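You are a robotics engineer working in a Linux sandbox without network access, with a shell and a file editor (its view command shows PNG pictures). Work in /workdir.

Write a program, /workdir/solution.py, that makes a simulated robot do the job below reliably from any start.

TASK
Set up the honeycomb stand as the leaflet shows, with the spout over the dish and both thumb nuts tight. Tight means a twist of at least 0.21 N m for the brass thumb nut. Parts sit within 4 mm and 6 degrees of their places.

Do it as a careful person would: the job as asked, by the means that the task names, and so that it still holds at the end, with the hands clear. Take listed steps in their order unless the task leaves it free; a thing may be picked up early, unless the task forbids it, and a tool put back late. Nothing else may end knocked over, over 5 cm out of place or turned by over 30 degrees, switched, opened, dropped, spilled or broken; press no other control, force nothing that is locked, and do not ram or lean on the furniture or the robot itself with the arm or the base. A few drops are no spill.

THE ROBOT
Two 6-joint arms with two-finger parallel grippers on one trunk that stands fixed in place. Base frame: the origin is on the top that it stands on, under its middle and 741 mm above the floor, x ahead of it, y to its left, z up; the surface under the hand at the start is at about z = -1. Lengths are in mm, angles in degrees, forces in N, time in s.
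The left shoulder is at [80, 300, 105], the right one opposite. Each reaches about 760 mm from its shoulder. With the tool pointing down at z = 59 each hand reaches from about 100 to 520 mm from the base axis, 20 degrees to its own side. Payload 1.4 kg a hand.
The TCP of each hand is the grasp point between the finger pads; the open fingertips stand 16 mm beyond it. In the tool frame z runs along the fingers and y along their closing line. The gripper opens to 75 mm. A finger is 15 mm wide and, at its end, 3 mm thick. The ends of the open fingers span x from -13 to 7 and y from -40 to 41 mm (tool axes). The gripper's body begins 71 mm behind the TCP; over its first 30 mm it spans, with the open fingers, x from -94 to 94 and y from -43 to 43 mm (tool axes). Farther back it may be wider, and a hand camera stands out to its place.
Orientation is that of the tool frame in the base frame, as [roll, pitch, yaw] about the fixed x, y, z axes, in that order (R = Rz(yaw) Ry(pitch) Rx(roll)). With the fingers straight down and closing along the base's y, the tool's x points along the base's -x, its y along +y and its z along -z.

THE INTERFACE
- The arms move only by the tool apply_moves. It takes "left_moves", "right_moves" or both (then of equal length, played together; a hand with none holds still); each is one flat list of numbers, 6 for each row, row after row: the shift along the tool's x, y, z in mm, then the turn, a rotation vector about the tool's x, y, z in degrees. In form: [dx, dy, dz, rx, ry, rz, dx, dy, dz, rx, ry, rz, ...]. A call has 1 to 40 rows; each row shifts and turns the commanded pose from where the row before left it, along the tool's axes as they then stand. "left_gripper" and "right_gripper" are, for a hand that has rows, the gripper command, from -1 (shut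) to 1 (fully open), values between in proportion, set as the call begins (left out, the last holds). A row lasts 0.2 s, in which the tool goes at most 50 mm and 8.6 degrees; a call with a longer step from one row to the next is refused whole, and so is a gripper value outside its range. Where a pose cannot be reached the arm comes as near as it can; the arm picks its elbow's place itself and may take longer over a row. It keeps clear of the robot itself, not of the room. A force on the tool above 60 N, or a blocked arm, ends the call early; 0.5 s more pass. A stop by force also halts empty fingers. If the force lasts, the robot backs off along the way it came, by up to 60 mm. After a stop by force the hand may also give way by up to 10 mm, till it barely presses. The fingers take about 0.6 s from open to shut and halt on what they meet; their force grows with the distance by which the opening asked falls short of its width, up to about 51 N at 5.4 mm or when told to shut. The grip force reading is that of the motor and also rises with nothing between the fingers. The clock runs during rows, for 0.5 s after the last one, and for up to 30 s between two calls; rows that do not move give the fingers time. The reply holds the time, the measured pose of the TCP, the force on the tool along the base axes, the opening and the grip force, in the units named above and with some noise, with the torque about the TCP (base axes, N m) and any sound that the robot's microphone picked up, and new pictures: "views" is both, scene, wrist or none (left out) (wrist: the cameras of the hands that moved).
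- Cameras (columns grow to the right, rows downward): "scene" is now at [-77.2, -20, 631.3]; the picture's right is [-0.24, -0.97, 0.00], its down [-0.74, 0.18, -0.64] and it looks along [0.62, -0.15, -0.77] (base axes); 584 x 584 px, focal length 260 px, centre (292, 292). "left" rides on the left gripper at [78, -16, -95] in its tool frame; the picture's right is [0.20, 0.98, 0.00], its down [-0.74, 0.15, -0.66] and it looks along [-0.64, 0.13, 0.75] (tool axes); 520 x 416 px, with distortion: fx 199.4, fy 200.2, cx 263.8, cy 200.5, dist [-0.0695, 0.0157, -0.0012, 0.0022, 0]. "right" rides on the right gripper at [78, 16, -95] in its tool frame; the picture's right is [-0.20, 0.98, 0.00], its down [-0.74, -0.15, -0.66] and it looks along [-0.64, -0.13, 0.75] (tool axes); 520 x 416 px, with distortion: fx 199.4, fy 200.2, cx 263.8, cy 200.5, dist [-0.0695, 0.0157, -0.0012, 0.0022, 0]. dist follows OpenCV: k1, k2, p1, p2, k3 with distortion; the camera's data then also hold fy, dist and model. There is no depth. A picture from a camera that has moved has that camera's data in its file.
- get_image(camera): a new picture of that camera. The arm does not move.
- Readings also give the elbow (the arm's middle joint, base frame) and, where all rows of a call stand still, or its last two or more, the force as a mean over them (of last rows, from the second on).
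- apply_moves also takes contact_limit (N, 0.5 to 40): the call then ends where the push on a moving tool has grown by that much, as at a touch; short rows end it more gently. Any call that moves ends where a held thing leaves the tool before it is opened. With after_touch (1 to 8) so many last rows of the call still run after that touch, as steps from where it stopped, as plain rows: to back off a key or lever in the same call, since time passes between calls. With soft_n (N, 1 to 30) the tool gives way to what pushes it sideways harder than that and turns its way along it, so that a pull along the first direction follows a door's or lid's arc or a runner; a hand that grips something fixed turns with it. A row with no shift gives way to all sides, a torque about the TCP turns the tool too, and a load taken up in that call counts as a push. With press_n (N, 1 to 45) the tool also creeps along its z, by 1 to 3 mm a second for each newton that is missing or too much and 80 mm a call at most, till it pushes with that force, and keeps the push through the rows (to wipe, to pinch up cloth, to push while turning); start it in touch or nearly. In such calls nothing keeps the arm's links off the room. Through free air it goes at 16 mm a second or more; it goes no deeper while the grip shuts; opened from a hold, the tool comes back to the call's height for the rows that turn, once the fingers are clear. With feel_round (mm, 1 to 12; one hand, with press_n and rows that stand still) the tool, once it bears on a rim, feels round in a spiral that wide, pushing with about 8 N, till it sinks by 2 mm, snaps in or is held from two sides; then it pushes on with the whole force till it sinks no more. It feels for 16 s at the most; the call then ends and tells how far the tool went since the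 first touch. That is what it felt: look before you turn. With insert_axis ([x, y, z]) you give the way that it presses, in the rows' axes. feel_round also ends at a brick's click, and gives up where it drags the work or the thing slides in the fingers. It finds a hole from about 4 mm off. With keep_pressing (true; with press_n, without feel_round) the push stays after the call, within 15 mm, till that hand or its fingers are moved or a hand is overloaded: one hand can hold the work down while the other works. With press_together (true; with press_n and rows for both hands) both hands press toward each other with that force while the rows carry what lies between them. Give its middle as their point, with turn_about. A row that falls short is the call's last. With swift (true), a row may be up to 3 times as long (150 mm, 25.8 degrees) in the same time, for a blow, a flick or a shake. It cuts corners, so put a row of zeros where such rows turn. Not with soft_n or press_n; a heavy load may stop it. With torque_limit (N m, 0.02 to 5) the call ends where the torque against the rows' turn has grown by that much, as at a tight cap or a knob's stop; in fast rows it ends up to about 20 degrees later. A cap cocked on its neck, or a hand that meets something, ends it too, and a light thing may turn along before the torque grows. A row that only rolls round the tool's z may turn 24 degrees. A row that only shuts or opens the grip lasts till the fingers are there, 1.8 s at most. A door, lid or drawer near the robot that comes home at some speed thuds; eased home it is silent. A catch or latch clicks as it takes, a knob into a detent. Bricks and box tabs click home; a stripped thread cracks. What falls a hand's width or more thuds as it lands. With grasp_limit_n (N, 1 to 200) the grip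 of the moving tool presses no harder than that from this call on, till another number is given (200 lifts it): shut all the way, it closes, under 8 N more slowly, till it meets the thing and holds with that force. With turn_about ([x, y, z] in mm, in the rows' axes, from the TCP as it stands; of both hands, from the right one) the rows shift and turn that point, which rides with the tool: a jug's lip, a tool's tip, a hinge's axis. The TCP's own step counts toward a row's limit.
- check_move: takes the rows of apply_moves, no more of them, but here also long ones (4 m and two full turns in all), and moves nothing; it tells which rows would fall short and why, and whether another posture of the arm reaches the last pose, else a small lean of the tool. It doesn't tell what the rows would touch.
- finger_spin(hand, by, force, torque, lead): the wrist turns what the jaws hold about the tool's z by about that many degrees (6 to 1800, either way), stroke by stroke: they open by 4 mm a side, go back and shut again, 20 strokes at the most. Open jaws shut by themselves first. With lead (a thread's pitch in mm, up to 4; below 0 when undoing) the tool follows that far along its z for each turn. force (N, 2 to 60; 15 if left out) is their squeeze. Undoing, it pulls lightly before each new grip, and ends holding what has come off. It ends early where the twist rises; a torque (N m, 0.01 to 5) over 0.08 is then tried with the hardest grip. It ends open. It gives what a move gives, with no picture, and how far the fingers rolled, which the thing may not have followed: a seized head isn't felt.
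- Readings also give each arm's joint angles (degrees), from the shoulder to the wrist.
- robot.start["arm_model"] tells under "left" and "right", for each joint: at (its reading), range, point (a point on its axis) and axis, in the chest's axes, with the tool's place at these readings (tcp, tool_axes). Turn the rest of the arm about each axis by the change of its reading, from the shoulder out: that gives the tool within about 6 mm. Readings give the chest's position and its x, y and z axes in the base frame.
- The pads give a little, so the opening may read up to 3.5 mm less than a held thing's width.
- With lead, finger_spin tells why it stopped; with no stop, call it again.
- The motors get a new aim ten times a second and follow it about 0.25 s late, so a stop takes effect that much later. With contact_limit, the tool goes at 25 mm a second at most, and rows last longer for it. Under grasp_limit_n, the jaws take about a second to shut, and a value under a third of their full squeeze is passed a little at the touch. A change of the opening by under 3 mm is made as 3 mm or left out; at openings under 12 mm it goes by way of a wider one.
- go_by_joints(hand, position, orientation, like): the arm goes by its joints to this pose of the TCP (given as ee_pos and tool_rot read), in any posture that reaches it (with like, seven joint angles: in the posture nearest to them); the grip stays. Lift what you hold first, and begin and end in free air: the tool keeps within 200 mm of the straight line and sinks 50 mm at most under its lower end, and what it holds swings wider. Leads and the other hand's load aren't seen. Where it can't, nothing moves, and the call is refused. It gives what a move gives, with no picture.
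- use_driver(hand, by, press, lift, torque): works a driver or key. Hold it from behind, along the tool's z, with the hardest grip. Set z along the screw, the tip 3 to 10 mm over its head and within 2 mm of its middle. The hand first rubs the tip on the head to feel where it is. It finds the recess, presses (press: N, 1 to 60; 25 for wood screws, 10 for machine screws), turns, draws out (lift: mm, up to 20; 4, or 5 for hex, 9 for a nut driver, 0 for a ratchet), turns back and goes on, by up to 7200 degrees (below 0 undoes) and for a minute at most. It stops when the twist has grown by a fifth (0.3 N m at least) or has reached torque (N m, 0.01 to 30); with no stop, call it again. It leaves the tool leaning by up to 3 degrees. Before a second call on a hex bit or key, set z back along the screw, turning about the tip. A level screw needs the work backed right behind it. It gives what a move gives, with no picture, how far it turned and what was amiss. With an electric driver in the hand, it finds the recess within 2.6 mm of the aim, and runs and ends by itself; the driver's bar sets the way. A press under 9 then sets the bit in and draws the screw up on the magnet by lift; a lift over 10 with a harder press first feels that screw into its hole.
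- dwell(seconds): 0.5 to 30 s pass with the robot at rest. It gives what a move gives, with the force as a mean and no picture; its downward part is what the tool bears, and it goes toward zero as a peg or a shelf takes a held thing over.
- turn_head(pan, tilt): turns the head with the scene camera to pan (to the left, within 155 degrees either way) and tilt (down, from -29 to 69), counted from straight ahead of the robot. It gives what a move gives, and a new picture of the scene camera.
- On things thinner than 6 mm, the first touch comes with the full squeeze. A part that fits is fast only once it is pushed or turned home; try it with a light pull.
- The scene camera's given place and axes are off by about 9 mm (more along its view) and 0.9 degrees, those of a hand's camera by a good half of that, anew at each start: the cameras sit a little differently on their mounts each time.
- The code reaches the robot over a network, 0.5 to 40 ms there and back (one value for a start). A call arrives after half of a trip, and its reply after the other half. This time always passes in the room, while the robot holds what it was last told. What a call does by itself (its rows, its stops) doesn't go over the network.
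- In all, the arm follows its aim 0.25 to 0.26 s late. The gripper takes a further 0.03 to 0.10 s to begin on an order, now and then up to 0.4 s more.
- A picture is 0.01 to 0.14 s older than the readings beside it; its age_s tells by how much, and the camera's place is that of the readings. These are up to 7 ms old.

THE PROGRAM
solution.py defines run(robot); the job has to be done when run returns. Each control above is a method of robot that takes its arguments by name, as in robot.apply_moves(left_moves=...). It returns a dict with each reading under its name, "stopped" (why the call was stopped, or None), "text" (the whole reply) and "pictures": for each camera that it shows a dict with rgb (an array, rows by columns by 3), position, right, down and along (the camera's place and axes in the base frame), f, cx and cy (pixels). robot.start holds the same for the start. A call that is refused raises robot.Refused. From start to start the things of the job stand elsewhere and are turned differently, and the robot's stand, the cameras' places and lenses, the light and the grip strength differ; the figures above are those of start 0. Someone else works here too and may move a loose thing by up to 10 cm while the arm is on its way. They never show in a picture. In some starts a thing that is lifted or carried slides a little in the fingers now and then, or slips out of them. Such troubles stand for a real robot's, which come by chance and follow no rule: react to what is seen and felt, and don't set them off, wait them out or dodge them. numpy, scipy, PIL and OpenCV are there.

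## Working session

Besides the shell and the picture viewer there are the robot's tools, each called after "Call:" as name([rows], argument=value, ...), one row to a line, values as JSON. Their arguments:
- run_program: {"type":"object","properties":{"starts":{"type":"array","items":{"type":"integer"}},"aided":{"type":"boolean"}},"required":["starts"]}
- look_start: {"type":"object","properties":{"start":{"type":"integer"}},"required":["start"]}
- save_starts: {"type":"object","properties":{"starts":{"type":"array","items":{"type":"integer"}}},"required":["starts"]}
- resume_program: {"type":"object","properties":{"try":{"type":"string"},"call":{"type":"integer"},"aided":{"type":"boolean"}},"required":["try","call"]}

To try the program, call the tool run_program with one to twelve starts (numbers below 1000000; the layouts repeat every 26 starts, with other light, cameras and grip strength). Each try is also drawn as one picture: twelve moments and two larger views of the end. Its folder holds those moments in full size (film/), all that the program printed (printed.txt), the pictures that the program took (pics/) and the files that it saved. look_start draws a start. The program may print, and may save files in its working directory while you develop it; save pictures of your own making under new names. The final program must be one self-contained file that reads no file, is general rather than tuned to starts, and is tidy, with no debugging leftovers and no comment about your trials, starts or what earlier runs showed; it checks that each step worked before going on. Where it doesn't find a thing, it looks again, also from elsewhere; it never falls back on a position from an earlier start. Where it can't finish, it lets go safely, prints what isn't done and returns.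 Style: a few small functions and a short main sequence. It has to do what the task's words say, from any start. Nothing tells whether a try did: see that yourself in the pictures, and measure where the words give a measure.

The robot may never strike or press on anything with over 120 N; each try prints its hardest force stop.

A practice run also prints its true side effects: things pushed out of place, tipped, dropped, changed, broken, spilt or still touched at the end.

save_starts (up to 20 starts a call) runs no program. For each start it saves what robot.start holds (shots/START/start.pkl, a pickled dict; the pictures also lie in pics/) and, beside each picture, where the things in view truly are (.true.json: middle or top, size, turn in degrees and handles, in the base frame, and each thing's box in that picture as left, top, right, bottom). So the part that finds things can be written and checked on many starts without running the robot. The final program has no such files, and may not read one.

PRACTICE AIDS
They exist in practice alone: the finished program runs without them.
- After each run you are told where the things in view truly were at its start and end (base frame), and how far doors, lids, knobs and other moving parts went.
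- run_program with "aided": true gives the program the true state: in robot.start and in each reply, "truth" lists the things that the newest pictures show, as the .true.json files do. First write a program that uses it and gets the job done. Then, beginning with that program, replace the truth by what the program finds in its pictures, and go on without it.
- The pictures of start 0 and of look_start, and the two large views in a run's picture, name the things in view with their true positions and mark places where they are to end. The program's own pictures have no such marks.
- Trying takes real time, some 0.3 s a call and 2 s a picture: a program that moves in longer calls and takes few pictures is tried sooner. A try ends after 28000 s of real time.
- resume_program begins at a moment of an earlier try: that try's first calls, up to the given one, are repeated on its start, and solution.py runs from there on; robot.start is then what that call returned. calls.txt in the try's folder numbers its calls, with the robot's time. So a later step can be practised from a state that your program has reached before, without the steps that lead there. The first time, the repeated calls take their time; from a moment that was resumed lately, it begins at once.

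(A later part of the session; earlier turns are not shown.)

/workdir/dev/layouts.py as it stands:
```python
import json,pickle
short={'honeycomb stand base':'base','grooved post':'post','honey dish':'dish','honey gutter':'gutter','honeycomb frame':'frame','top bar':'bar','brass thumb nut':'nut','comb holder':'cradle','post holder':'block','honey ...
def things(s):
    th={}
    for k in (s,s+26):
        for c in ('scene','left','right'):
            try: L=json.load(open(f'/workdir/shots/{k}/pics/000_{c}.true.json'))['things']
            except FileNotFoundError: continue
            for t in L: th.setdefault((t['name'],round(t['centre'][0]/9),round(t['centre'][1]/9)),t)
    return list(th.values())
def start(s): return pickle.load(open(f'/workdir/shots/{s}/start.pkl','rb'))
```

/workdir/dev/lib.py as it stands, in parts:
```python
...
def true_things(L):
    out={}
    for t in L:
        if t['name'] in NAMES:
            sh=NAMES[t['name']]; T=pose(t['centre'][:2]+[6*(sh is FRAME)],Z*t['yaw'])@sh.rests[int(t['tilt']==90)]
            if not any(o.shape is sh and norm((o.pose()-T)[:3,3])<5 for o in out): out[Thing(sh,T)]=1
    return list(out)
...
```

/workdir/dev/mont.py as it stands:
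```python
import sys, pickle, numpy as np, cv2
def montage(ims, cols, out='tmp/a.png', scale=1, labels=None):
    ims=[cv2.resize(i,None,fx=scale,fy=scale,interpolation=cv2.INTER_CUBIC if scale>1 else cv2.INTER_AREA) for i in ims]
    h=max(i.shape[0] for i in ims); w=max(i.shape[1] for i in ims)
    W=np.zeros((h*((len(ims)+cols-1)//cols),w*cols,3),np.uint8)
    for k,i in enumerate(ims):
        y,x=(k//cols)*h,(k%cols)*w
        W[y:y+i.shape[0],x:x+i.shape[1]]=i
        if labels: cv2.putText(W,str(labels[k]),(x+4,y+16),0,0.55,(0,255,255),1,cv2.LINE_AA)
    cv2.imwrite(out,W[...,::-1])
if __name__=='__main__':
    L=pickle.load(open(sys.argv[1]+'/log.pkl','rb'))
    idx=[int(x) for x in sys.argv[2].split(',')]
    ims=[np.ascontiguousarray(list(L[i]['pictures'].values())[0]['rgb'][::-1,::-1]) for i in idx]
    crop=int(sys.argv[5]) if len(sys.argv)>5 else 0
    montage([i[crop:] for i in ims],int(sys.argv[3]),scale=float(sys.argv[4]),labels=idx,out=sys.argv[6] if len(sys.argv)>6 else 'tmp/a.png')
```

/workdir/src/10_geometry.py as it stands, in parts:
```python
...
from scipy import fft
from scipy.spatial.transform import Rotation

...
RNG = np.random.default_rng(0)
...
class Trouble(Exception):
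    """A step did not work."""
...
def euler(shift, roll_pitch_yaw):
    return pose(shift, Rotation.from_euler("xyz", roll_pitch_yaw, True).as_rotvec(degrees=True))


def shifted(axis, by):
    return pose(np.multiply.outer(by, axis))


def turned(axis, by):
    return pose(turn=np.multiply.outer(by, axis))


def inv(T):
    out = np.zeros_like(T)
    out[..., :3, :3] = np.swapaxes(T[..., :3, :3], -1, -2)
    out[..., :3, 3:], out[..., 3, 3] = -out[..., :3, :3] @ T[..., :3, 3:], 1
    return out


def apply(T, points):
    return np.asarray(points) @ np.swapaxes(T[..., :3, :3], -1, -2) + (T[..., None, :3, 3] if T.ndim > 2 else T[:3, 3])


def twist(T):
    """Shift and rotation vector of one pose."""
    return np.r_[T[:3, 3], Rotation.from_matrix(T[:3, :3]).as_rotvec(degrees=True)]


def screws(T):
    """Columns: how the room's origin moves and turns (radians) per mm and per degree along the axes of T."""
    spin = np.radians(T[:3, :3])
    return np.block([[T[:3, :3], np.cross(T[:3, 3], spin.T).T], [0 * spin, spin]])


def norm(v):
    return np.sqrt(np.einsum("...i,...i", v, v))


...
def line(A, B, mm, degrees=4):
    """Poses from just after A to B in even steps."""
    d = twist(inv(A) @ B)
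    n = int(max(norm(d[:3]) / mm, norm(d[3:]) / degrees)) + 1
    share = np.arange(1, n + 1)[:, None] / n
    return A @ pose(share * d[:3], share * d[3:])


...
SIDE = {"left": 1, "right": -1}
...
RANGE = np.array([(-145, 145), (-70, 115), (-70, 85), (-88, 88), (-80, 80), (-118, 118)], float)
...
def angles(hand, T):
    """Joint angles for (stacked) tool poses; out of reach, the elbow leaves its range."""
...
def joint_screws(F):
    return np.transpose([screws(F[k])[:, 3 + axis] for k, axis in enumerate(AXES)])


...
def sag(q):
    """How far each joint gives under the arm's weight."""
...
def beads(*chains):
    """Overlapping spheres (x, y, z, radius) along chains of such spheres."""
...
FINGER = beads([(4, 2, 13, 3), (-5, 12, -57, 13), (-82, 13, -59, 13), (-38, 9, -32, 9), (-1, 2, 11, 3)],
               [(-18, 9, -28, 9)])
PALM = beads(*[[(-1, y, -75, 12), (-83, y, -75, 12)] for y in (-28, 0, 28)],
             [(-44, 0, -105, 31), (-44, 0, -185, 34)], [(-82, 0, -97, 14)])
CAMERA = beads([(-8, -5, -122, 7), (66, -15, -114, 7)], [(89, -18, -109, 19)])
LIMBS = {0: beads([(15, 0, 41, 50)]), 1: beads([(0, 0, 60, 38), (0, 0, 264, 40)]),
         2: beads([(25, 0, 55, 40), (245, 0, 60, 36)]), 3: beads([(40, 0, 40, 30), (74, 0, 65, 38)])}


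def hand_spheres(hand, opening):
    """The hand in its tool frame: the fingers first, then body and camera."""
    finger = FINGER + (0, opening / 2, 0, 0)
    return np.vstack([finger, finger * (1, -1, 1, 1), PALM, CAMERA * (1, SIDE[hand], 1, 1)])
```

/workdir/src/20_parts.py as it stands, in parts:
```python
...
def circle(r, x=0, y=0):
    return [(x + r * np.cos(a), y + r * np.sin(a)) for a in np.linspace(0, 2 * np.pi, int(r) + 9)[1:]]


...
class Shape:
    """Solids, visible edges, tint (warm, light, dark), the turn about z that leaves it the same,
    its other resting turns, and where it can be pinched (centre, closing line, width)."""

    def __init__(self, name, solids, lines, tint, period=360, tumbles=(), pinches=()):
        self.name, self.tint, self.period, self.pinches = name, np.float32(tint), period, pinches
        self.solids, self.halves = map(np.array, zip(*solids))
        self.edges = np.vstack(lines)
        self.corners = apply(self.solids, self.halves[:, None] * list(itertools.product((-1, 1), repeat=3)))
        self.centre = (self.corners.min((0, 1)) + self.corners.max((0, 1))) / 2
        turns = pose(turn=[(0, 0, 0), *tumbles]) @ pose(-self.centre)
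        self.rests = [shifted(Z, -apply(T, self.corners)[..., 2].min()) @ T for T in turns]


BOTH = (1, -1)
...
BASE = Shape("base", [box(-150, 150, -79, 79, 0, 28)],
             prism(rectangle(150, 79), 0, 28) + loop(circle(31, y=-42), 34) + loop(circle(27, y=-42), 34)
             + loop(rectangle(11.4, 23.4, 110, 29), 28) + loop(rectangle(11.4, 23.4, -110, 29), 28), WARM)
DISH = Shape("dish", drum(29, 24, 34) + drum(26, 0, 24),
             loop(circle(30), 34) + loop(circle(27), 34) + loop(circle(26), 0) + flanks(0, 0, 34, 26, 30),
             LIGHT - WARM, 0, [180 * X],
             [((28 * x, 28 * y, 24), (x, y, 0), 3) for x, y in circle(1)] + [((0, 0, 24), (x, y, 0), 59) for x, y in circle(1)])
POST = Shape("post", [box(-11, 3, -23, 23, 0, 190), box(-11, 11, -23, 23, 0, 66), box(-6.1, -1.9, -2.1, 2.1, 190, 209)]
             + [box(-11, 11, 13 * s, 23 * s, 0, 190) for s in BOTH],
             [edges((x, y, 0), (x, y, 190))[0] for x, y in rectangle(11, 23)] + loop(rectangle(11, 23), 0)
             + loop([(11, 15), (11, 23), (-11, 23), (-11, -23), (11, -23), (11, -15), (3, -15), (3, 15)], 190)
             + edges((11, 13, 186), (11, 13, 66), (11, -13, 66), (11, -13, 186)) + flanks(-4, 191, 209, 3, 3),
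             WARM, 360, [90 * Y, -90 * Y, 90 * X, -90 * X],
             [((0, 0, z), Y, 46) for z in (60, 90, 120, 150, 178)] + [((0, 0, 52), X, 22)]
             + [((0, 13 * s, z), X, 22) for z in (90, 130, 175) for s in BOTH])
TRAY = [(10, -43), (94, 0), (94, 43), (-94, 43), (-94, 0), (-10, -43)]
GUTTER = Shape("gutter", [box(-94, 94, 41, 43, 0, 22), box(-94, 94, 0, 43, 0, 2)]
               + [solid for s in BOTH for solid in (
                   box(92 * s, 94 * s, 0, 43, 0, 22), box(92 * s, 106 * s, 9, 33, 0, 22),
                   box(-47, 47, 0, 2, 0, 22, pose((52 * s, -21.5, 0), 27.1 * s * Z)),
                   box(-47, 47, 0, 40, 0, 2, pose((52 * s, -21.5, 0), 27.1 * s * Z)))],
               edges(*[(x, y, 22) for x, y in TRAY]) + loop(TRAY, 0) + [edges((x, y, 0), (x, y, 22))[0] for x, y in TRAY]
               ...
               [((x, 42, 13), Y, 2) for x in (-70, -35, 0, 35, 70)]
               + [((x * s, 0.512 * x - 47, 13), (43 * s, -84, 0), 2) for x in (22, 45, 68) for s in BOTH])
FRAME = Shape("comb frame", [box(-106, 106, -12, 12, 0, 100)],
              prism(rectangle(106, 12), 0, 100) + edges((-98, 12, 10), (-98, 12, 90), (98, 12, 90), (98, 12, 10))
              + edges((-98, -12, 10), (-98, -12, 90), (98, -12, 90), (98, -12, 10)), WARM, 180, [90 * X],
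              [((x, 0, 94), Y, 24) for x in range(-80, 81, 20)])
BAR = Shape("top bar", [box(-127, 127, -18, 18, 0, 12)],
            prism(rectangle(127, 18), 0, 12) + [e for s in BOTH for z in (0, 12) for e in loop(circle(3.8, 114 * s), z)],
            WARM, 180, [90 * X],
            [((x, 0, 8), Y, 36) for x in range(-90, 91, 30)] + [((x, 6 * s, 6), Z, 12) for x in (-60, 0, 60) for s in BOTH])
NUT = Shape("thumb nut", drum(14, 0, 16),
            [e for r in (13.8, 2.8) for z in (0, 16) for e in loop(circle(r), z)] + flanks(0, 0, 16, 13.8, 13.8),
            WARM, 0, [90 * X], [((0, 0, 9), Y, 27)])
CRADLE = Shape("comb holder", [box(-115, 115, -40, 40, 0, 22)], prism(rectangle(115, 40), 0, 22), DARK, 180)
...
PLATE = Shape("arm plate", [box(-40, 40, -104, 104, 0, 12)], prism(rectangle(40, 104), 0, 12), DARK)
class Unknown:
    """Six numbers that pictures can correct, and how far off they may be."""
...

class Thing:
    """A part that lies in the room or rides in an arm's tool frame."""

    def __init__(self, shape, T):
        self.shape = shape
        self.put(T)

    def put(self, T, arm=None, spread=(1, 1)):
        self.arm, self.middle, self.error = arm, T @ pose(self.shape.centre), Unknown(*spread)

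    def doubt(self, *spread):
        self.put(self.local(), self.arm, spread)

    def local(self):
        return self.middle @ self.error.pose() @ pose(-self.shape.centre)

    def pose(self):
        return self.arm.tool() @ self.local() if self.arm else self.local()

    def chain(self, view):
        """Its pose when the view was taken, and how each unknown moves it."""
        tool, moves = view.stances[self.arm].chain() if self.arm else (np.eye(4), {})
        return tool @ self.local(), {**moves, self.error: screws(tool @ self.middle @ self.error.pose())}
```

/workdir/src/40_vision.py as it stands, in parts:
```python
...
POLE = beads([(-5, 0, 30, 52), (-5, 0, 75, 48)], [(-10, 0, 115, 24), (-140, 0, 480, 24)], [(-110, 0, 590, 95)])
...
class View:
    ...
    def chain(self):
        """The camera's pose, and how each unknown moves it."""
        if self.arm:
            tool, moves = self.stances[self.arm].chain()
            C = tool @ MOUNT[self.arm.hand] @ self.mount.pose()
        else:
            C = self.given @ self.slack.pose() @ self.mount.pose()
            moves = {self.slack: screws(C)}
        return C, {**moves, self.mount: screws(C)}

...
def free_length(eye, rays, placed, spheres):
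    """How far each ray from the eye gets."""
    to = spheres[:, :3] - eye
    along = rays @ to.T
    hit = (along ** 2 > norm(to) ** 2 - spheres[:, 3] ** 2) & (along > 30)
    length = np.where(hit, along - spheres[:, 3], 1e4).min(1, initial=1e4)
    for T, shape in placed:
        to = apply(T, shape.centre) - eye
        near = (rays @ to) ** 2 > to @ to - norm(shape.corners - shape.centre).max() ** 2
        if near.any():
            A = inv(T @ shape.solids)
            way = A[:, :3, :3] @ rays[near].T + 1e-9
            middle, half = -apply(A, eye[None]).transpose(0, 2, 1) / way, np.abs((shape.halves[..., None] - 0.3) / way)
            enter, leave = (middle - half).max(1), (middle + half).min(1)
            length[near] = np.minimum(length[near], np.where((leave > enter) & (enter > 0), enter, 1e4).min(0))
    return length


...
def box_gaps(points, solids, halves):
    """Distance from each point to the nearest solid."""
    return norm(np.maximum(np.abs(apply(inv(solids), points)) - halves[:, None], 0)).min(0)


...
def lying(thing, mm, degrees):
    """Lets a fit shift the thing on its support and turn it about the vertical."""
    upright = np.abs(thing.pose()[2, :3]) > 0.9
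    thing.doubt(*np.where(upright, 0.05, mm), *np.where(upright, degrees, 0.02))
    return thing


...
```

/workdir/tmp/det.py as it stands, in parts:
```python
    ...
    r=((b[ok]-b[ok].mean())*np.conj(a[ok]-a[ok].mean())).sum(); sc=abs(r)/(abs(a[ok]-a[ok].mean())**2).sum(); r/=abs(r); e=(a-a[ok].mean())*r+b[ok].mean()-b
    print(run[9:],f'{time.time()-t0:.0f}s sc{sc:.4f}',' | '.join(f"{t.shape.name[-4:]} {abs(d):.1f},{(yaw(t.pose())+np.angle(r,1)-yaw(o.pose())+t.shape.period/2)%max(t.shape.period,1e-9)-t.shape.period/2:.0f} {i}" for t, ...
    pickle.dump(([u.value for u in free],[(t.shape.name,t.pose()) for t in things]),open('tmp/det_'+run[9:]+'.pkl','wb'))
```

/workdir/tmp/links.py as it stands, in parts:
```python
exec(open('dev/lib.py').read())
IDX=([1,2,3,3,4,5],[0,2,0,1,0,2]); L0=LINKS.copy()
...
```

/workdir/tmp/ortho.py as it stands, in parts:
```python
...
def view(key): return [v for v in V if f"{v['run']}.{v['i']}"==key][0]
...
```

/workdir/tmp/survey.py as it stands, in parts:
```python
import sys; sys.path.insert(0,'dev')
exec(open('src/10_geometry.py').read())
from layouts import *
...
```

View /workdir/start0/pics/000_scene.png

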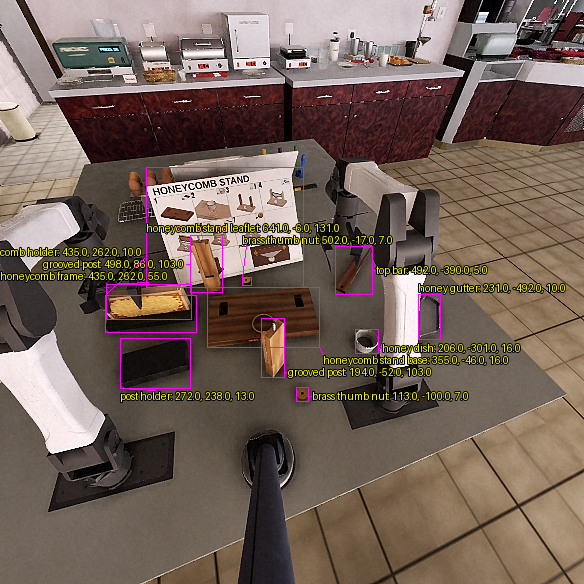

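```bash
cd /workdir && git init -q 2>/dev/null; printf 'runs\nshots\ntmp\npics\nstart0\n__pycache__\n' > .gitignore; git add -A >/dev/null 2>&1; git -c user.name=me -c user.email=me@x commit -qm "perception core" 2>&1 | tail -1
python3 - <<'E'
import re
p='src/20_parts.py'; s=open(p).read()
s=s[:s.index('class Thing:')]+'''class Thing:
    """A part that lies in the room, or rides on an arm's tool or on another part."""

    def __init__(self, shape, T):
        self.shape = shape
        self.put(T)

    def put(self, T, on=None, spread=(1, 1)):
        self.on, self.error = on, Unknown(*spread)
        self.pivot = pose(0 * Z if isinstance(on, Arm) else T[:3, 3] if on else apply(T, self.shape.centre))
        self.offset = inv(self.pivot) @ T

    def doubt(self, *spread):
        self.put(self.local(), self.on, spread)
        return self

    def local(self):
        return self.pivot @ self.error.pose() @ self.offset

    def pose(self):
        return self.on.pose() @ self.local() if self.on else self.local()

    def middle(self):
        return apply(self.pose(), self.shape.centre)

    def chain(self, view):
        """Its pose when the view was taken, and how each unknown moves it."""
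        under, moves = self.on.chain(view) if self.on else (np.eye(4), {})
        return under @ self.local(), {**moves, self.error: screws(under @ self.pivot @ self.error.pose())}
'''
s=s.replace('''    """Solids, visible edges, tint (warm, light, dark), the turn about z that leaves it the same,
    its other resting turns, and where it can be pinched (centre, closing line, width)."""

    def __init__(self, name, solids, lines, tint, period=360, tumbles=(), pinches=()):
        self.name, self.tint, self.period, self.pinches = name, np.float32(tint), period, pinches
''','''    """Solids, visible edges, tint (warm, light, dark), the turn about z that leaves it the same,
    its other resting turns, where it can be pinched (centre, closing line, width), and its weight."""

    def __init__(self, name, solids, lines, tint, period=360, tumbles=(), pinches=(), weight=0):
        self.name, self.tint, self.period, self.pinches, self.weight = name, np.float32(tint), period, pinches, weight
''')
s=s.replace('''        turns = pose(turn=[(0, 0, 0), *tumbles])''','''        self.radius = norm(self.corners - self.centre).max()
        points = np.vstack([apply(T, list(itertools.product(*[np.linspace(-h, h, int(h / 11) + 2) for h in half])))
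                            for T, half in solids])
        self.points = points[np.unique(points // 12, axis=0, return_index=True)[1]]
        turns = pose(turn=[(0, 0, 0), *tumbles])''')
s=s.replace("for x, y in circle(1)])\nPOST","for x, y in circle(1)], 0.5)\nPOST")
s=s.replace("for z in (90, 130, 175) for s in BOTH])","for z in (90, 130, 175) for s in BOTH], 1.1)")
s=s.replace("for x in (22, 45, 68) for s in BOTH])","for x in (22, 45, 68) for s in BOTH], 1)")
s=s.replace("for x in range(-80, 81, 20)])","for x in range(-80, 81, 20)], 3)")
s=s.replace("for x in (-60, 0, 60) for s in BOTH])","for x in (-60, 0, 60) for s in BOTH], 0.7)")
s=s.replace("[((0, 0, 9), Y, 27)])","[((0, 0, 10), (x, y, 0), 27) for x, y in circle(9)[:9]], 0.4)")
open(p,'w').write(s)

p='src/10_geometry.py'; s=open(p).read()
s=s.replace("from scipy.spatial.transform","from scipy.sparse.csgraph import dijkstra\nfrom scipy.spatial.distance import cdist\nfrom scipy.spatial.transform")
s=s.replace("2: beads([(25, 0, 55, 40), (245, 0, 60, 36)])","2: beads([(245, 0, 60, 36), (25, 0, 55, 40)])")
s=s.replace('''def hand_spheres(hand, opening):
    """The hand in its tool frame: the fingers first, then body and camera."""
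    finger = FINGER + (0, opening / 2, 0, 0)
    return np.vstack([finger, finger * (1, -1, 1, 1), PALM, CAMERA * (1, SIDE[hand], 1, 1)])''','''def hand_spheres(hand, opening):
    """Centres and radii of the hand in its tool frame, for (stacked) openings."""
    spheres = np.vstack([FINGER, FINGER * (1, -1, 1, 1), PALM, CAMERA * (1, SIDE[hand], 1, 1)])
    share = np.repeat((0.5, -0.5, 0), (len(FINGER), len(FINGER), len(PALM) + len(CAMERA)))
    return spheres[:, :3] + np.multiply.outer(opening, np.outer(share, Y)), spheres[:, 3]''')
open(p,'w').write(s)

p='src/40_vision.py'; s=open(p).read()
s=s.replace("norm(shape.corners - shape.centre).max() ** 2","shape.radius ** 2")
s=s.replace("tool, moves = self.stances[self.arm].chain()","tool, moves = self.arm.chain(self)")
s=s.replace('''    upright = np.abs(thing.pose()[2, :3]) > 0.9
    thing.doubt(*np.where(upright, 0.05, mm), *np.where(upright, degrees, 0.02))
    return thing
''','''    return thing.doubt(mm, mm, 0.05, 0.02, 0.02, degrees)
''')
open(p,'w').write(s)
E
cat > src/30_arms.py <<'E'
# ---------------------------------------------------------------- the arms

MOUNT = {"left": euler((76.7, -15.6, -95), (-41.05, 0, 78.3)), "right": euler((76.7, 15.6, -95), (-41.05, 0, 101.7))}
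STIFFNESS = np.radians([80, 80, 80, 10, 10, 10]) * 1000  # N mm per degree
PLAY = np.array([0.11, 0, 0, 0, 0, 0])


class Stance:
    """An arm's readings while it rests."""

    def __init__(self, arm, q):
        self.arm, self.q, self.slack = arm, q, Unknown(*arm.slack)

    def joints(self):
        q = self.q + self.arm.offsets.value + self.slack.value
        return q + sag(q)


class Arm:
    """One arm with its calibration. Joint angles are true ones, unless they are called read or aimed."""

    def __init__(self, room, hand):
        self.room, self.hand, self.seat = room, hand, pose((60, 300 * SIDE[hand], 0))
        self.foot, self.offsets = Unknown(10, 1.2), Unknown(0.1, 0.7, 0.7, 2.5, 2.5, 2.5)
        self.mount, self.slack = Unknown(3, 3, 5, 0.4, 0.4, 0.4), np.array([0.1, 0.06, 0.06, 0.1, 0.12, 0.15])
        self.aim = self.goal = self.reading(room.robot.start)
        self.stance, self.trim = Stance(self, self.aim), np.zeros(6)
        self.note(room.robot.start)

    @property
    def other(self):
        return next(arm for arm in self.room.arms if arm is not self)

    @property
    def load(self):
        return next((thing for thing in self.room.things if thing.on is self), None)

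    def reading(self, reply):
        return angles(self.hand, euler(reply[self.hand + "_ee_pos"], reply[self.hand + "_tool_rot"]))

    def note(self, reply):
        self.read, self.opening = self.reading(reply), reply[self.hand + "_gripper_width"]
        q = np.clip(self.stance.q, self.read - PLAY, self.read + PLAY)
        if np.abs(q - self.stance.q).max() > 1e-6:
            self.stance = Stance(self, q)

    def stand(self):
        return self.seat @ self.foot.pose() @ inv(self.seat)

    def frames(self, q):
        return self.stand() @ frames(self.hand, q)

    def solve(self, T):
        return angles(self.hand, inv(self.stand()) @ T)

    def leeway(self, q):
        return leeway(q - self.offsets.value)

    def pose(self):
        return self.frames(self.stance.joints())[6]

    def chain(self, view):
        """The tool's pose when the view was taken, and how each unknown moves it."""
        stance = view.stances[self]
        F = self.frames(stance.joints())
        moves = joint_screws(F)
        return F[6], {self.foot: screws(self.seat @ self.foot.pose()), self.offsets: moves, stance.slack: moves}

    def spheres(self, q, opening, load=None):
        """Centres and radii: the load, the hand, then the links from the wrist back to the shoulder."""
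        F = self.frames(q)
        bodies = [(6, apply(load.local(), load.shape.points), np.full(len(load.shape.points), 2))] if load else []
        bodies += [(6, *hand_spheres(self.hand, opening))] + [(k, LIMBS[k][:, :3], LIMBS[k][:, 3]) for k in (3, 2, 1, 0)]
        return (np.concatenate([apply(F[..., k, :, :], centres) for k, centres, _ in bodies], -2),
                np.concatenate([radii for _, _, radii in bodies]))

    def body(self):
        return np.c_[self.spheres(self.stance.joints(), self.opening, self.load)]

    def strain(self, q, force, at):
        """How far the springy joints must be aimed beyond q to exert a force at a point of the tool's frame."""
        F = self.frames(q)
        return np.degrees(np.r_[force, np.cross(apply(F[6], at), force)] @ joint_screws(F)) / STIFFNESS

    def send(self, aims, opening=None, **options):
        """Aims at one set of joint angles per row."""
        if opening is not None:
            options[self.hand + "_gripper"] = float(np.clip(opening / 37.5 - 1, -1, 1))
        aims = np.vstack([self.aim, np.clip(aims, *RANGE.T)])
        sizes = [norm(step.reshape(2, 3)) / (47, 8.1) for step in steps(self.hand, aims)]
        aims = np.vstack([np.linspace(a, b, int(size.max()) + 2)[1:] for a, b, size in zip(aims, aims[1:], sizes)])
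        for part in np.array_split(aims, (len(aims) + 39) // 40):
            rows = steps(self.hand, np.vstack([self.aim, part]))
            reply = self.room.call("apply_moves", **{self.hand + "_moves": rows.ravel().tolist()}, **options)
            self.aim = part[-1]
            if reply["stopped"]:
                self.aim, self.goal = self.read, self.stance.joints()
                raise Trouble(reply["stopped"])

    def play(self, path, opening=None, push=0, **options):
        """Moves through joint angles, bearing the load's weight."""
        path, load = np.array(path), self.load
        aims = path - sag(path) - self.offsets.value + self.trim + push
        if load:
            aims += [self.strain(q, load.shape.weight * Z, apply(load.local(), load.shape.centre)) for q in path]
        self.goal = path[-1]
        self.send(aims, opening, **options)

    def anchor(self):
        """From now on, makes up for how far the arm has come to rest from its goal."""
        self.trim, self.goal = self.trim + self.goal - self.stance.joints(), self.stance.joints()

    def glide(self, T, mm=8, **options):
        """Moves the tool in a straight line."""
        path = self.solve(line(self.frames(self.goal)[6], T, mm))
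        if self.leeway(path).min() < -4:
            raise Trouble("out of reach")
        self.play(path, **options)


def steps(hand, q):
    """The rows that lead through joint angles."""
    T = frames(hand, q)[:, 6]
    return np.array([twist(step) for step in inv(T[:-1]) @ T[1:]])


def ramp(a, b, mm=40):
    """Joint angles that ease from a to b."""
    size = norm(steps("left", np.linspace(a, b, 9)).reshape(-1, 2, 3)).max(0) / (mm, mm / 5.5)
    return a + np.outer(0.5 - 0.5 * np.cos(np.linspace(0, np.pi, int(12.5 * size.max()) + 3)[1:]), b - a)
E
cat > src/50_planning.py <<'E'
# ---------------------------------------------------------------- planning

LEVERS = np.array([8, 8, 7, 4.5, 3.5, 2.5])  # about how many mm the hand moves per degree of each joint
BACK, LIFT = 45, 35


def gaps(centres, radii, placed, spheres):
    """How far spheres are from the table, placed shapes and other spheres, up to 50."""
    points, gap = centres.reshape(-1, 3), np.minimum(centres[..., 2], radii + 50).ravel()
    groups = np.array_split(spheres, len(spheres) // 16 + 1)
    middles = [apply(T, shape.centre) for T, shape in placed] + [group[:, :3].mean(0) for group in groups]
    apart = cdist(middles, points)
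    for (T, shape), far in zip(placed, apart):
        near = np.flatnonzero(far - shape.radius < gap)
        if len(near):
            gap[near] = np.minimum(gap[near], box_gaps(points[near], T @ shape.solids, shape.halves))
    for group, middle, far in zip(groups, middles[len(placed):], apart[len(placed):]):
        near = np.flatnonzero(far - (norm(group[:, :3] - middle) + group[:, 3]).max() < gap)
        gap[near] = np.minimum(gap[near], (cdist(group[:, :3], points[near]) - group[:, 3:]).min(0))
    return gap.reshape(centres.shape[:-1]) - radii


def arm_gaps(centres, radii, placed, spheres):
    """Like gaps, for an arm's spheres, which must also keep off its own upper links."""
    gap = gaps(centres, radii, placed, np.vstack([POLE, *spheres]))
    for k in range(-9, 0):
        gap[:, :-16] = np.minimum(gap[:, :-16], norm(centres[:, :-16] - centres[:, k, None]) - radii[:-16] - radii[k] - 10)
    return gap[:, :-1]


def route(arm, goal, opening):
    """Joint angles between which the arm can go straight to the goal, clear of everything."""
    placed, others, ends = arm.room.placed(), [arm.other.body()], np.array([arm.goal, goal])

    def clearance(q):
        return arm_gaps(*arm.spheres(q, opening, arm.load), placed, others)

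    def free(q):
        needed = 0.8 * np.maximum(tight, 0) + np.minimum(tight, 0) - 1 + 0.12 * cdist(q * LEVERS, ends * LEVERS)[..., None]
        return (clearance(q) > np.minimum(needed.min(1), 30)).all(1)

    @functools.cache
    def passable(i, j):
        q = np.linspace(nodes[i], nodes[j], int(lengths[i, j] / 12))[1:-1]
        return free(q[::6]).all() and free(q).all()

    tight = clearance(ends)
    for count in (0, 60, 200, 500):
        share, spread = np.clip(RNG.uniform(-0.4, 1.4, (count, 1)), 0, 1), RNG.uniform(0.1, 1, (count, 1)) * (20 + count / 12)
        nodes = ends[0] + share * (ends[1] - ends[0]) + spread * RNG.normal((0, -0.6, -0.4, 0, 0, 0), 4 / LEVERS, (count, 6))
        nodes = np.clip(nodes, *(RANGE.T + arm.offsets.value + [[3], [-3]]))
        nodes = np.vstack([ends, nodes[free(nodes)]]) if count else ends
        lengths = cdist(nodes * LEVERS, nodes * LEVERS) + 60
        costs = lengths.copy()
        for _ in range(count + 1):
            total, onward = dijkstra(costs, indices=1, return_predecessors=True)
            if np.isinf(total[0]):
                break
            way = [0]
            while way[-1] != 1 and passable(*sorted((way[-1], onward[way[-1]]))):
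                way.append(onward[way[-1]])
            if way[-1] == 1:
                return nodes[way]
            costs[way[-1], onward[way[-1]]] = costs[onward[way[-1]], way[-1]] = np.inf
    raise Trouble("no free path")


@functools.cache
def grasps(shape):
    """Tool poses in a part's frame that leave the hand clear of it, their widths, and what speaks against them."""
    found = []
    for (centre, across, width), flip, shallow in itertools.product(shape.pinches, BOTH, (0, 1)):
        turn = Rotation.align_vectors([flip * np.array(across)], [Y])[0].as_rotvec(degrees=True)
        G = pose(centre, turn) @ turned(Y, np.arange(0, 360, 10)) @ shifted(Z, -10 * shallow)
        for hand in SIDE:
            centres, radii = hand_spheres(hand, width + 10)
            gap = box_gaps(apply(G, centres).reshape(-1, 3), shape.solids, shape.halves).reshape(len(G), len(radii)) - radii
            G = G[(gap > np.where(centres[:, 2] < -65, 8, 0)).all(1)]
        found += [(T, width, 0.6 * shallow) for T in G]
    return [np.array(column) for column in zip(*found)]


class Station:
    """A pose in which a part is taken or let go, the poses it is held in beside that, and the cost of using it."""

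    def __init__(self, kind, T, lift, cost=0, swing=0):
        self.kind, self.T, self.cost = kind, T, cost
        self.held = shifted(Z, np.linspace(0, lift, int(lift / 30) + 1 + (lift > 0))) @ T
        if swing:
            self.held = np.vstack([T @ turned(Z, [swing, swing / 2]), self.held])


def waystations(room, thing):
    """Free spots on the table for a new grip, and poses in the air for a hand-over."""
    shape, placed = thing.shape, room.placed(thing)
    spots = RNG.dirichlet(np.full(len(placed), 0.15), 1200) @ np.array([T[:3, 3] * (1, 1, 0) for T, _ in placed])
    lying = pose(spots, np.outer(RNG.uniform(0, 360, len(spots)), Z)) @ shape.rests[0]
    around = apply(lying, shape.points[::3]) * (1, 1, 0) + 60 * Z
    raised = [(shifted(Z, 54) @ T, other) for T, other in placed]
    lying = lying[gaps(around, np.zeros(around.shape[1]), raised, POLE).min(1) > 35][:150]
    turns = np.vstack([Rotation.random(170, RNG).as_rotvec(degrees=True), np.outer(RNG.uniform(0, 360, 80), Z)])
    aloft = pose(RNG.uniform((220, -130, 150), (480, 130, 430), (250, 3)), turns) @ pose(-shape.centre)
    return ([Station("table", T, LIFT, 3 + shape.centre[2] / 12) for T in lying]
            + [Station("air", T, 0, 3 + 200 / shape.radius) for T in aloft])


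class Plan:
    """Finds the cheapest chain of grasps that takes a part to one of its goals."""

    def __init__(self, room, thing, goals, between):
        self.room, self.thing, self.goals, self.between = room, thing, goals, between
        self.G, self.widths, self.flaws = grasps(thing.shape)
        if thing.on in room.arms:
            self.G = np.vstack([self.G, [inv(thing.local())]])
            self.widths, self.flaws = np.r_[self.widths, thing.on.opening], np.r_[self.flaws, 0]
        self.costs, self.checked = {}, set()
        marks = apply(self.G, [(0, 0, 0), (-40, 0, -60), (-44, 0, -130), (80, 0, -105)])
        sizes = (20, 58, 50, 40)
        self.clash = np.any([cdist(marks[:, i], marks[:, j]) < sizes[i] + sizes[j] for i in range(4) for j in range(4)], 0)

    def rough(self, station):
        """Cost of each arm and grasp at a station, judged by reach and balance alone."""
        if station not in self.costs:
            tools, shape = station.T @ self.G, self.thing.shape
            spare = np.array([arm.leeway(arm.solve(tools)) for arm in self.room.arms])
            low = apply(tools, [(0, 0, 17), (-95, 0, -50), (106, 0, -92)])[..., 2].min(1)
            torque = shape.weight * norm((tools[:, :3, 3] - apply(station.T, shape.centre))[:, :2])
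            self.costs[station] = np.where((spare > 1) & (low > -4), 3 * np.exp(-spare / 5) + (torque / 70) ** 2 + self.flaws, np.inf)
        return self.costs[station]

    def postures(self, station, a, g):
        """Joint angles and spheres of an arm while it uses grasps at a station."""
        arm, G = self.room.arms[a], self.G[g][:, None]
        tools = np.concatenate([station.held @ G, station.T @ G @ shifted(Z, [-BACK / 3, -BACK * 2 / 3])], 1)
        opening = np.minimum(self.widths[g] + (12 if station.kind == "goal" else 24), 75)
        q = arm.solve(tools)
        centres, radii = arm.spheres(q.reshape(-1, 6), opening.repeat(q.shape[1]))
        return q, centres, radii, 1.5 + 0.07 * np.maximum(norm(centres - tools[..., :3, 3].reshape(-1, 1, 3)) - 20, 0)

    def check(self, station, a, g, partner=()):
        """Adds what the way in and out and the surroundings cost."""
        g = [k for k in g if (station, a, k, *partner) not in self.checked]
        if g:
            self.checked.update((station, a, k, *partner) for k in g)
            q, centres, radii, wanted = self.postures(station, a, g)
            others = []
            if partner:
                _, theirs, sizes, _ = self.postures(station, 1 - a, list(partner))
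                others = [np.c_[theirs[0], sizes + 8]]
            gap = arm_gaps(centres, radii, self.room.placed(self.thing), others)
            clear = ((gap + 1) / wanted[:, :-1]).reshape(len(g), -1).min(1)
            spare = self.room.arms[a].leeway(q).min(1)
            self.costs[station][a, g] += np.where((spare > 0) & (clear > 0), 5 * np.exp(-np.abs(spare) / 2) + 8 * np.exp(-2.5 * np.abs(clear)), np.inf)
        return bool(g)

    def exact(self, station):
        for a, costs in enumerate(self.rough(station)):
            self.check(station, a, np.flatnonzero(costs < np.inf))
        return self.costs[station]

    def extend(self, value, chains):
        """Allows one more change of grip. Gives, for each arm and grasp, the cost still to come and its chain."""
        better, longer = value.copy(), dict(chains)
        for station in self.between:
            costs = self.rough(station)
            onward = costs + value + station.cost
            for a in (0, 1):
                b = 1 - a if station.kind == "air" else onward.min(1).argmin()
                old, new = np.flatnonzero(costs[a] + onward[b].min() < better[a]), np.flatnonzero(onward[b] < np.inf)
                if len(old):
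                    totals = np.where(self.clash[old][:, new] & (station.kind == "air"), np.inf, costs[a, old, None] + onward[b, new])
                    for g, total, h in zip(old, totals.min(1), new[totals.argmin(1)]):
                        if total < better[a, g]:
                            better[a, g], longer[a, g] = total, [(station, b, h)] + chains[b, h]
        return better, longer

    def chain(self):
        """The stations in turn, each with the arm and the grasp that hold the part from there on."""
        start = Station("start", self.thing.pose(), LIFT)
        if self.thing.on in self.room.arms:
            first = np.full((2, len(self.G)), np.inf)
            first[self.room.arms.index(self.thing.on), -1] = 0
        else:
            first = self.exact(start)
        last = np.array([self.exact(goal) + goal.cost for goal in self.goals])
        direct = {(a, g): [(self.goals[k], a, g)] for (a, g), k in np.ndenumerate(last.argmin(0))}
        for _ in range(150):
            value, chains = last.min(0), direct
            for changes in (1, 2, 3):
                if (first + value).min() > first.min() + last.min() + 4 * changes:
                    value, chains = self.extend(value, chains)
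            a, g = np.unravel_index((first + value).argmin(), value.shape)
            self.total = (first + value)[a, g]
            if np.isinf(self.total):
                break
            chain = [(start, a, g)] + chains[a, g]
            before = sum(self.costs[s][a, g] + self.costs[s][b, h] for (_, a, g), (s, b, h) in zip(chain, chain[1:-1]))
            for (_, a, g), (station, b, h) in zip(chain, chain[1:-1]):
                self.check(station, a, [g], (h,) * (station.kind == "air"))
                self.check(station, b, [h], (g,) * (station.kind == "air"))
                before -= self.costs[station][a, g] + self.costs[station][b, h]
            if before > -1.5:
                return [(station, self.room.arms[a], self.G[g], self.widths[g]) for station, a, g in chain]
        raise Trouble("no way to grasp it and bring it there")
E
cat > src/45_room.py <<'E'
# ---------------------------------------------------------------- the room

class Room:
    """The robot and what it knows of its surroundings."""

    def __init__(self, robot):
        self.robot, self.head = robot, Unknown(7, 0.6)
        self.arms = [Arm(self, hand) for hand in SIDE]
        self.things = [Thing(PLATE, arm.seat) for arm in self.arms]

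    def call(self, control, **arguments):
        reply = getattr(self.robot, control)(**arguments)
        for arm in self.arms:
            arm.note(reply)
        return reply

    def all(self, shape):
        return [thing for thing in self.things if thing.shape is shape]

    def placed(self, without=None):
        return [(thing.pose(), thing.shape) for thing in self.things if thing is not without and thing.on not in self.arms]
E
cat > tmp/plan.py <<'E'
exec(open('dev/lib.py').read())
def lean(T): return np.degrees(np.arccos(-T[2,2]))*(1 if T[2,0]<0 else -1)
STEPS=[(DISH,[(0,-42,28,0)],6,(0,)),(POST,[(-110,29,8,0),(110,29,8,180)],20,(0,)),(POST,[(-110,29,8,0),(110,29,8,180)],20,(0,)),(GUTTER,[(0,8,74,0)],138,(0,10,20,35,50)),(FRAME,[(0,29,96,0)],116,(0,10,20,35,50)),(BAR,[(0,29,198,0)],19,(0,5,12)),(NUT,[(-114,29,214,0)],3,(0,)),(NUT,[(114,29,214,0)],3,(0,))]
for s in map(int,sys.argv[1:]):
    room=Room(types.SimpleNamespace(start=layouts.start(s))); room.things+=true_things(layouts.things(s)); base=room.all(BASE)[0]; out=[]; used=[]
    for sh,places,depth,drops in STEPS:
        c=[t for t in room.all(sh) if t.on is None]; places=[p for p in places if p not in used]
        if not c:
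            t=Thing(sh,np.eye(4)); t.put(pose(places[0][:3],places[0][3]*Z),base); room.things.append(t); continue
        t=c[0]; t0=time.time()
        sym=turned(Z,np.arange(0,360,sh.period or 15))
        if sh is BAR: sym=np.vstack([sym,sym@pose((0,0,12),180*X)])
        goals=[]
        for p in places:
            for S in sym:
                for d in drops: g=Station('goal',shifted(Z,d)@base.pose()@pose(p[:3],p[3]*Z)@S,depth+12-d,d/3,-60*(sh is NUT)); g.p,g.d=p,d; goals.append(g)
        P=Plan(room,t,goals,waystations(room,t))
        try:
            ch=P.chain(); g=ch[-1][0]; p=g.p
            out.append(f"{sh.name[-4:]} "+''.join(({'air':'^','table':'_','start':''}[st.kind])+a.hand[0].upper() for st,a,G,w in ch[:-1])+f" c{P.total:.0f} l{lean(g.T@ch[-1][2]):.0f}"+(f" x{ch[-1][2][0,3]:.0f}" if sh in(FRAME,BAR) else '')+(f" DROP{g.d}" if g.d else '')+f" {time.time()-t0:.0f}s")
        except Trouble: p=places[0]; out.append(f"{sh.name[-4:]} FAIL {time.time()-t0:.0f}s")
        used.append(p); t.put(pose(p[:3],p[3]*Z),base)
    print(s,' | '.join(out),flush=True)
E
python3 -c "
exec(open('dev/lib.py').read())
for s in (DISH,POST,GUTTER,FRAME,BAR,NUT): print(s.name,len(grasps(s)[0]),len(s.points))
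print([len(x) for x in (FINGER,PALM,CAMERA,*LIMBS.values())])"
(python3 tmp/plan.py 0 1 2 & python3 tmp/plan.py 3 4 5; wait)
```

```text
bash: line 121: git: command not found
dish 1296 48
post 958 98
gutter 200 104
comb frame 448 198
top bar 930 78
thumb nut 1296 24
[24, 25, 10, 1, 6, 6, 2]
3 dish R c0 l-30 1s | post R c0 l40 0s | post R c3 l-30 0s | tter R c2 l30 0s | rame R^L c19 l70 x-40 DROP20 0s |  bar R c5 l40 x54 1s |  nut R c2 l40 1s |  nut R c2 l40 1s
0 dish R c0 l-20 2s | post R c0 l40 0s | post R c0 l60 0s | tter R^L c9 l60 0s | rame L_R c9 l60 x-20 1s |  bar R c4 l40 x6 1s |  nut L c2 l30 1s |  nut R c2 l40 1s
4 dish L c0 l-30 1s | post L c0 l20 0s | post R c3 l100 0s | tter R_L c8 l40 0s | rame L c2 l40 x0 0s |  bar L c3 l30 x5 1s |  nut L c2 l40 1s |  nut FAIL 1s
1 dish R c0 l-30 1s | post R c0 l30 0s | post R c0 l50 0s | tter R c5 l40 0s | rame L c13 l70 x-40 DROP20 0s |  bar R^L c7 l60 x30 1s |  nut R c2 l30 1s |  nut R c2 l40 1s
5 dish R c0 l-30 1s | post R c0 l30 0s | post R c2 l40 0s | tter R c2 l30 0s | rame R c3 l40 x0 0s |  bar R c3 l30 x-5 1s |  nut FAIL 1s
2 dish R c0 l-30 2s | post R c1 l60 0s | post R c0 l60 0s | tter R^L c9 l60 0s | rame L c2 l60 x20 0s |  bar R c4 l30 x35 1s |  nut L c2 l40 1s |  nut R c2 l40 1s
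```

```bash
cd /workdir && rm -f .gitignore; sed -i 's/-60\*(sh is NUT)/-30*(sh is NUT)/' tmp/plan.py && (python3 tmp/plan.py $(seq 4 2 24) & python3 tmp/plan.py $(seq 5 2 25); wait) | sort -n | sed 's/ [01]s//g'
```

```text
4 dish L c0 l-30 | post L c0 l20 | post R c3 l100 | tter R^L c10 l60 | rame L c2 l40 x0 |  bar L c3 l30 x5 |  nut L c2 l30 |  nut L c3 l40
5 dish R c0 l-30 | post R c0 l30 | post R c2 l40 | tter R c2 l30 | rame R c3 l40 x0 |  bar R c3 l30 x-5 |  nut R c2 l40
6 dish L c0 l-30 | post L^R c9 l-60 | post L c0 l40 | tter R_L c9 l40 | rame L^R c22 l80 x-60 DROP10 |  bar L^R c7 l70 x30 |  nut L c2 l30 |  nut L c2 l40
7 dish R c0 l20 2s | post L c0 l40 | post R^L c6 l70 | tter R c2 l40 | rame L_R c9 l60 x-20 |  bar R c4 l40 x-6 |  nut L c2 l30 |  nut R c2 l30
8 dish R c0 l-30 2s | post L c0 l30 | post L c0 l30 | tter R c2 l30 | rame L_R c9 l60 x20 |  bar R c4 l-30 x65 |  nut R c2 l30 2s |  nut R c2 l40
9 dish L c0 l10 2s | post R c0 l30 | post L c0 l30 | tter R^L^R c15 l40 | rame L_R c27 l60 x-20 |  bar R^L c6 l60 x30 |  nut L c2 l40 |  nut R c2 l30
10 dish R c0 l-30 | post L c0 l40 | post L c0 l40 | tter R_R c8 l40 | rame L_L c14 l70 x-9 |  bar R^L c7 l30 x60 |  nut R c2 l40 |  nut L c1 l30
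11 dish R c0 l20 | post L c0 l30 | post L c0 l50 | tter R c7 l30 | rame L_R c12 l60 x-20 |  bar R c4 l-30 x95 |  nut R c1 l30 |  nut L c2 l30
12 post L c0 l40 | post L^R c6 l60 | tter R c6 l50 | rame L c2 l60 x-20 |  bar R c3 l-30 x-5 |  nut R c1 l30 |  nut R c2 l40
13 dish R c0 l20 | post R^L c6 l60 | post L c0 l40 | tter R^L^R c15 l60 | rame L_R c10 l50 x-20 |  bar R c4 l40 x6 |  nut R c1 l30 |  nut L c2 l40
14 dish L c0 l-30 | post R c1 l70 | post L c0 l40 | tter R_L c8 l30 | rame L c2 l60 x20 |  bar L c4 l40 x-6 |  nut L c2 l40 |  nut L c2 l40
15 dish R c0 l-30 2s | post L c0 l50 | post L^R^L c10 l60 | tter R c2 l30 | rame L_R c9 l40 x0 |  bar R c3 l30 x-5 |  nut R c2 l30 |  nut R c2 l40
16 dish L c0 l10 | post L c0 l40 | post R^L c6 l80 | tter R_L c8 l30 | rame L^R c24 l90 x-60 DROP20 |  bar L c7 l40 x84 |  nut L c1 l30 |  nut L c2 l40
17 dish R c0 l-20 | post L c0 l30 | post L c0 l30 | tter R c7 l-30 | rame L c6 l40 x0 |  bar R c5 l-30 x-85 |  nut R c1 l30 |  nut R c2 l40
18 dish L c0 l-30 | post L c0 l30 | post L c0 l40 | tter R_L c8 l30 | rame L c2 l40 x0 |  bar FAIL 4s |  nut L c2 l40 |  nut R c2 l40
19 dish L c0 l10 | post L c1 l-40 | post L c0 l50 | tter R c7 l30 | rame L c7 l50 x0 |  bar L c4 l30 x5 |  nut R c1 l30 |  nut L c2 l40
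20 dish R c0 l20 | post L c0 l40 | post L^R c6 l80 | tter R c6 l50 | rame L_R c12 l70 x-9 |  bar L^R c9 l70 x30 |  nut R_L c6 l40 2s |  nut R c2 l40
21 dish R c0 l-30 | post R c0 l50 | post L c0 l40 | tter R c2 l30 | rame R c2 l60 x20 |  bar R c3 l-30 x-65 |  nut L c2 l40 |  nut L c2 l40
22 dish R c0 l20 | post L c0 l40 | post L^R c9 l80 | tter R c6 l50 | rame L_R c9 l60 x-20 |  bar R c5 l40 x66 |  nut L c2 l30 |  nut R c2 l40
23 dish R c0 l-30 | post L c0 l40 | post L c1 l40 | tter R^L^R c17 l50 | rame L_R c16 l50 x8 |  bar R c4 l30 x-5 |  nut L c1 l30 |  nut L c2 l40
24 dish L c0 l10 | post L c0 l60 | post L c1 l80 | tter R_L c8 l40 | rame FAIL |  bar R c5 l40 x66 |  nut FAIL 2s |  nut R c2 l40
25 dish L c0 l-30 | post L c0 l40 | post L c1 l30 | tter R_L c8 l30 | rame L c3 l50 x20 |  bar R^L c7 l60 x30 3s |  nut L c2 l30 |  nut R c2 l40
```

```bash
cd /workdir && df -h /workdir | tail -1; du -sh runs; ls runs/009_start6 runs/009_start6/pics | head -30; head -8 runs/009_start6/calls.txt | cut -c1-200; python3 -c "
import pickle
L=pickle.load(open('runs/009_start6/log.pkl','rb')); r=L[3]; print([k for k in r]); print(r['truth'][:2]); print([k for k in r['pictures']['left']])"; cat runs/009_start57/out.txt | tail -50 | cut -c1-420
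```

```text
/dev/vda        252G  3.0G   79G   4% /
1.1G	runs
runs/009_start6:
calls.txt
film
film.png
log.pkl
pics
printed.txt
solution.py

runs/009_start6/pics:
000_left.json
000_left.png
000_right.json
000_right.png
000_scene.json
000_scene.png
007_scene.json
007_scene.png
008_left.json
008_left.png
010_left.json
010_left.png
011_left.json
011_left.png
013_left.json
013_left.png
014_left.json
014_left.png
016_left.json
016_left.png
1 3.8 s apply_moves
2 9.3 s apply_moves
3 13.0 s apply_moves
4 18.5 s apply_moves
5 19.8 s turn_head
6 25.3 s apply_moves
7 30.2 s apply_moves
8 34.4 s apply_moves
['stopped', 'text', 'time_s', 'left_ee_pos', 'left_tool_rot', 'left_force', 'left_wrist_torque', 'left_gripper_width', 'left_grip_force', 'left_joint angles', 'left_elbow', 'right_ee_pos', 'right_tool_rot', 'right_force', 'right_wrist_torque', 'right_gripper_width', 'right_grip_force', 'right_joint angles', 'right_elbow', "left joints allow a turn about the tool's z of", 'chest position', 'chest axes', 'head pan, tilt', 'truth', 'pictures', 'cmd']
[{'name': 'honeycomb stand base', 'centre': [367.0, 262.0, 8.0], 'size': [300.0, 158.0, 34.0], 'yaw': -97.0, 'tilt': 0, 'foot_top_z': [-9.0, 25.0]}, {'name': 'grooved post', 'centre': [369.0, 529.0, 95.0], 'size': [22.0, 46.0, 209.0], 'yaw': 44.0, 'tilt': 0, 'foot_top_z': [-9.0, 200.0]}]
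['position', 'right', 'down', 'along', 'f', 'cx', 'cy', 'fy', 'dist', 'model', 'age_s', 'rgb']
up [329.9 380.6  10. ] [331.6 381.1  13.9] [ 0.1 -0.2  0. ] [1.5, -0.4, 4.1] [0.0, 0.06, -0.02] 205.7 None
y [329.9 382.6  10. ] [331.5 381.6  13.9] [ 0.1 -0.2  0.1] [0.2, -0.7, 3.2] [0.01, 0.02, -0.01] 206.9 None
y [329.9 384.6  10. ] [331.6 382.1  13.9] [-0.3 -0.3  0.1] [0.8, -0.9, 6.2] [-0.03, 0.06, 0.0] 208.0 None
y [329.9 386.6  10. ] [331.5 382.3  13.9] [-0.6 -0.3  0.2] [-0.9, -1.9, 4.3] [0.01, -0.03, 0.0] 209.1 None
y [329.9 388.6  10. ] [331.4 382.6  13.9] [-1.  -0.4  0.2] [-0.2, -2.3, 5.6] [0.0, 0.04, 0.01] 210.2 None
y [329.9 390.6  10. ] [331.1 383.2  13.5] [-1.2 -0.4  0.3] [0.1, -1.6, 1.5] [-0.02, -0.01, 0.05] 211.4 None
y [329.9 392.6  10. ] [331.1 383.5  13.9] [-1.5 -0.3  0.2] [-0.7, -1.7, 2.1] [-0.03, 0.03, 0.03] 212.5 None
x [331.9 392.6  10. ] [331.3 383.6  13.9] [-1.5 -0.   0.2] [-1.3, -2.5, 2.5] [-0.07, -0.01, 0.08] 213.6 None
x [333.9 392.6  10. ] [331.5 383.5  13.9] [-1.6  0.3  0.2] [-1.3, -1.3, 2.6] [-0.05, -0.03, 0.04] 214.7 None
x [335.9 392.6  10. ] [331.9 383.6  13.8] [-1.7  0.7  0.2] [-1.3, -1.3, 1.8] [-0.04, -0.03, -0.03] 215.9 None
x [337.9 392.6  10. ] [332.  383.6  13.8] [-1.8  1.   0.2] [-1.6, -1.5, 1.8] [-0.04, -0.07, -0.01] 217.0 None
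x [339.9 392.6  10. ] [332.3 383.6  13.9] [-1.9  1.5  0.2] [-1.7, -1.9, 2.1] [-0.04, -0.01, 0.02] 218.1 None
x [341.9 392.6  10. ] [332.4 383.5  14. ] [-2.   1.9  0.1] [-1.2, -1.2, 2.1] [-0.05, 0.02, 0.02] 219.2 None
up [341.9 392.6  30. ] [341.7 389.1  28.5] [-0.5  0.4 -0.1] [-0.8, -0.1, -0.4] [-0.05, 0.0, 0.02] 220.4 None
press [341.9 392.6  30. ] [343.9 389.9  13.8] [-0.3 -0.3 -0.2] [0.0, -1.0, 5.4] [-0.01, -0.02, 0.02] 222.9 None
time_s: 222.9
left_ee_pos: [343.9, 389.9, 13.8]
left_tool_rot: [-179.5, 0.4, 179.9]
left_force: [0.0, -1.0, 5.4]
left_mean force: [0.58, -0.32, 2.74]
left_wrist_torque: [-0.01, -0.02, 0.02]
left_gripper_width: 0.0
left_grip_force: 38.5
left_joint angles: [-15.6, 19.3, 0.0, 107.8, 52.6, 89.4, -15.7]
left_elbow: [163.1, 329.1, 353.9]
right_ee_pos: [349.5, -282.2, 324.8]
right_tool_rot: [154.4, -37.0
still [341.9 392.6  30. ] [343.9 389.9  13.8] [-0.3 -0.3 -0.2] [0.7, -0.9, 5.0] [0.0, 0.03, 0.01] 224.0 None
up [341.9 392.6  50. ] [340.1 390.4  22.8] [-0.3  0.7 -0.2] [0.0, -0.3, -1.2] [-0.05, -0.04, 0.05] 225.1 None
feel [341.9 392.6  50. ] [343.4 390.3  13.7] [ 0.8 -0.7 -0.7] [1.4, 0.1, 7.7] [0.01, 0.11, 0.02] 243.2 None
time_s: 243.2
left_ee_pos: [343.4, 390.3, 13.7]
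left_tool_rot: [179.4, 0.8, 179.4]
left_force: [1.4, 0.1, 7.7]
left_mean force: [0.17, -0.76, 6.69]
left_wrist_torque: [0.01, 0.11, 0.02]
left_gripper_width: 0.0
left_grip_force: 38.5
left_joint angles: [-15.2, 18.7, 0.0, 108.7, 51.7, 90.4, -15.7]
left_elbow: [161.0, 326.8, 354.8]
right_ee_pos: [349.5, -282.2, 324.8]
right_tool_rot: [154.4, -37.0, 80.8]
right_force: [0.2, 0.0, 0.8]
right_mean force: [-0.05, -0.06, 0.01]
right_wrist_torque: [0.02, 0.01, -0.02]
right_gripper_width: 75.0
right_grip_force: 0.1
right_joint angles: [-25.5, -10.0, 0.0, 
still [341.9 392.6  50. ] [343.4 390.3  13.6] [ 0.8 -0.7 -0.6] [0.3, -0.6, 7.9] [0.01, 0.05, 0.01] 244.4 None
up [341.9 392.6  70. ] [339.  388.1  20.5] [ 0.3  0.6 -0.1] [0.0, -0.2, -1.3] [0.03, 0.02, 0.05] 245.5 None
```

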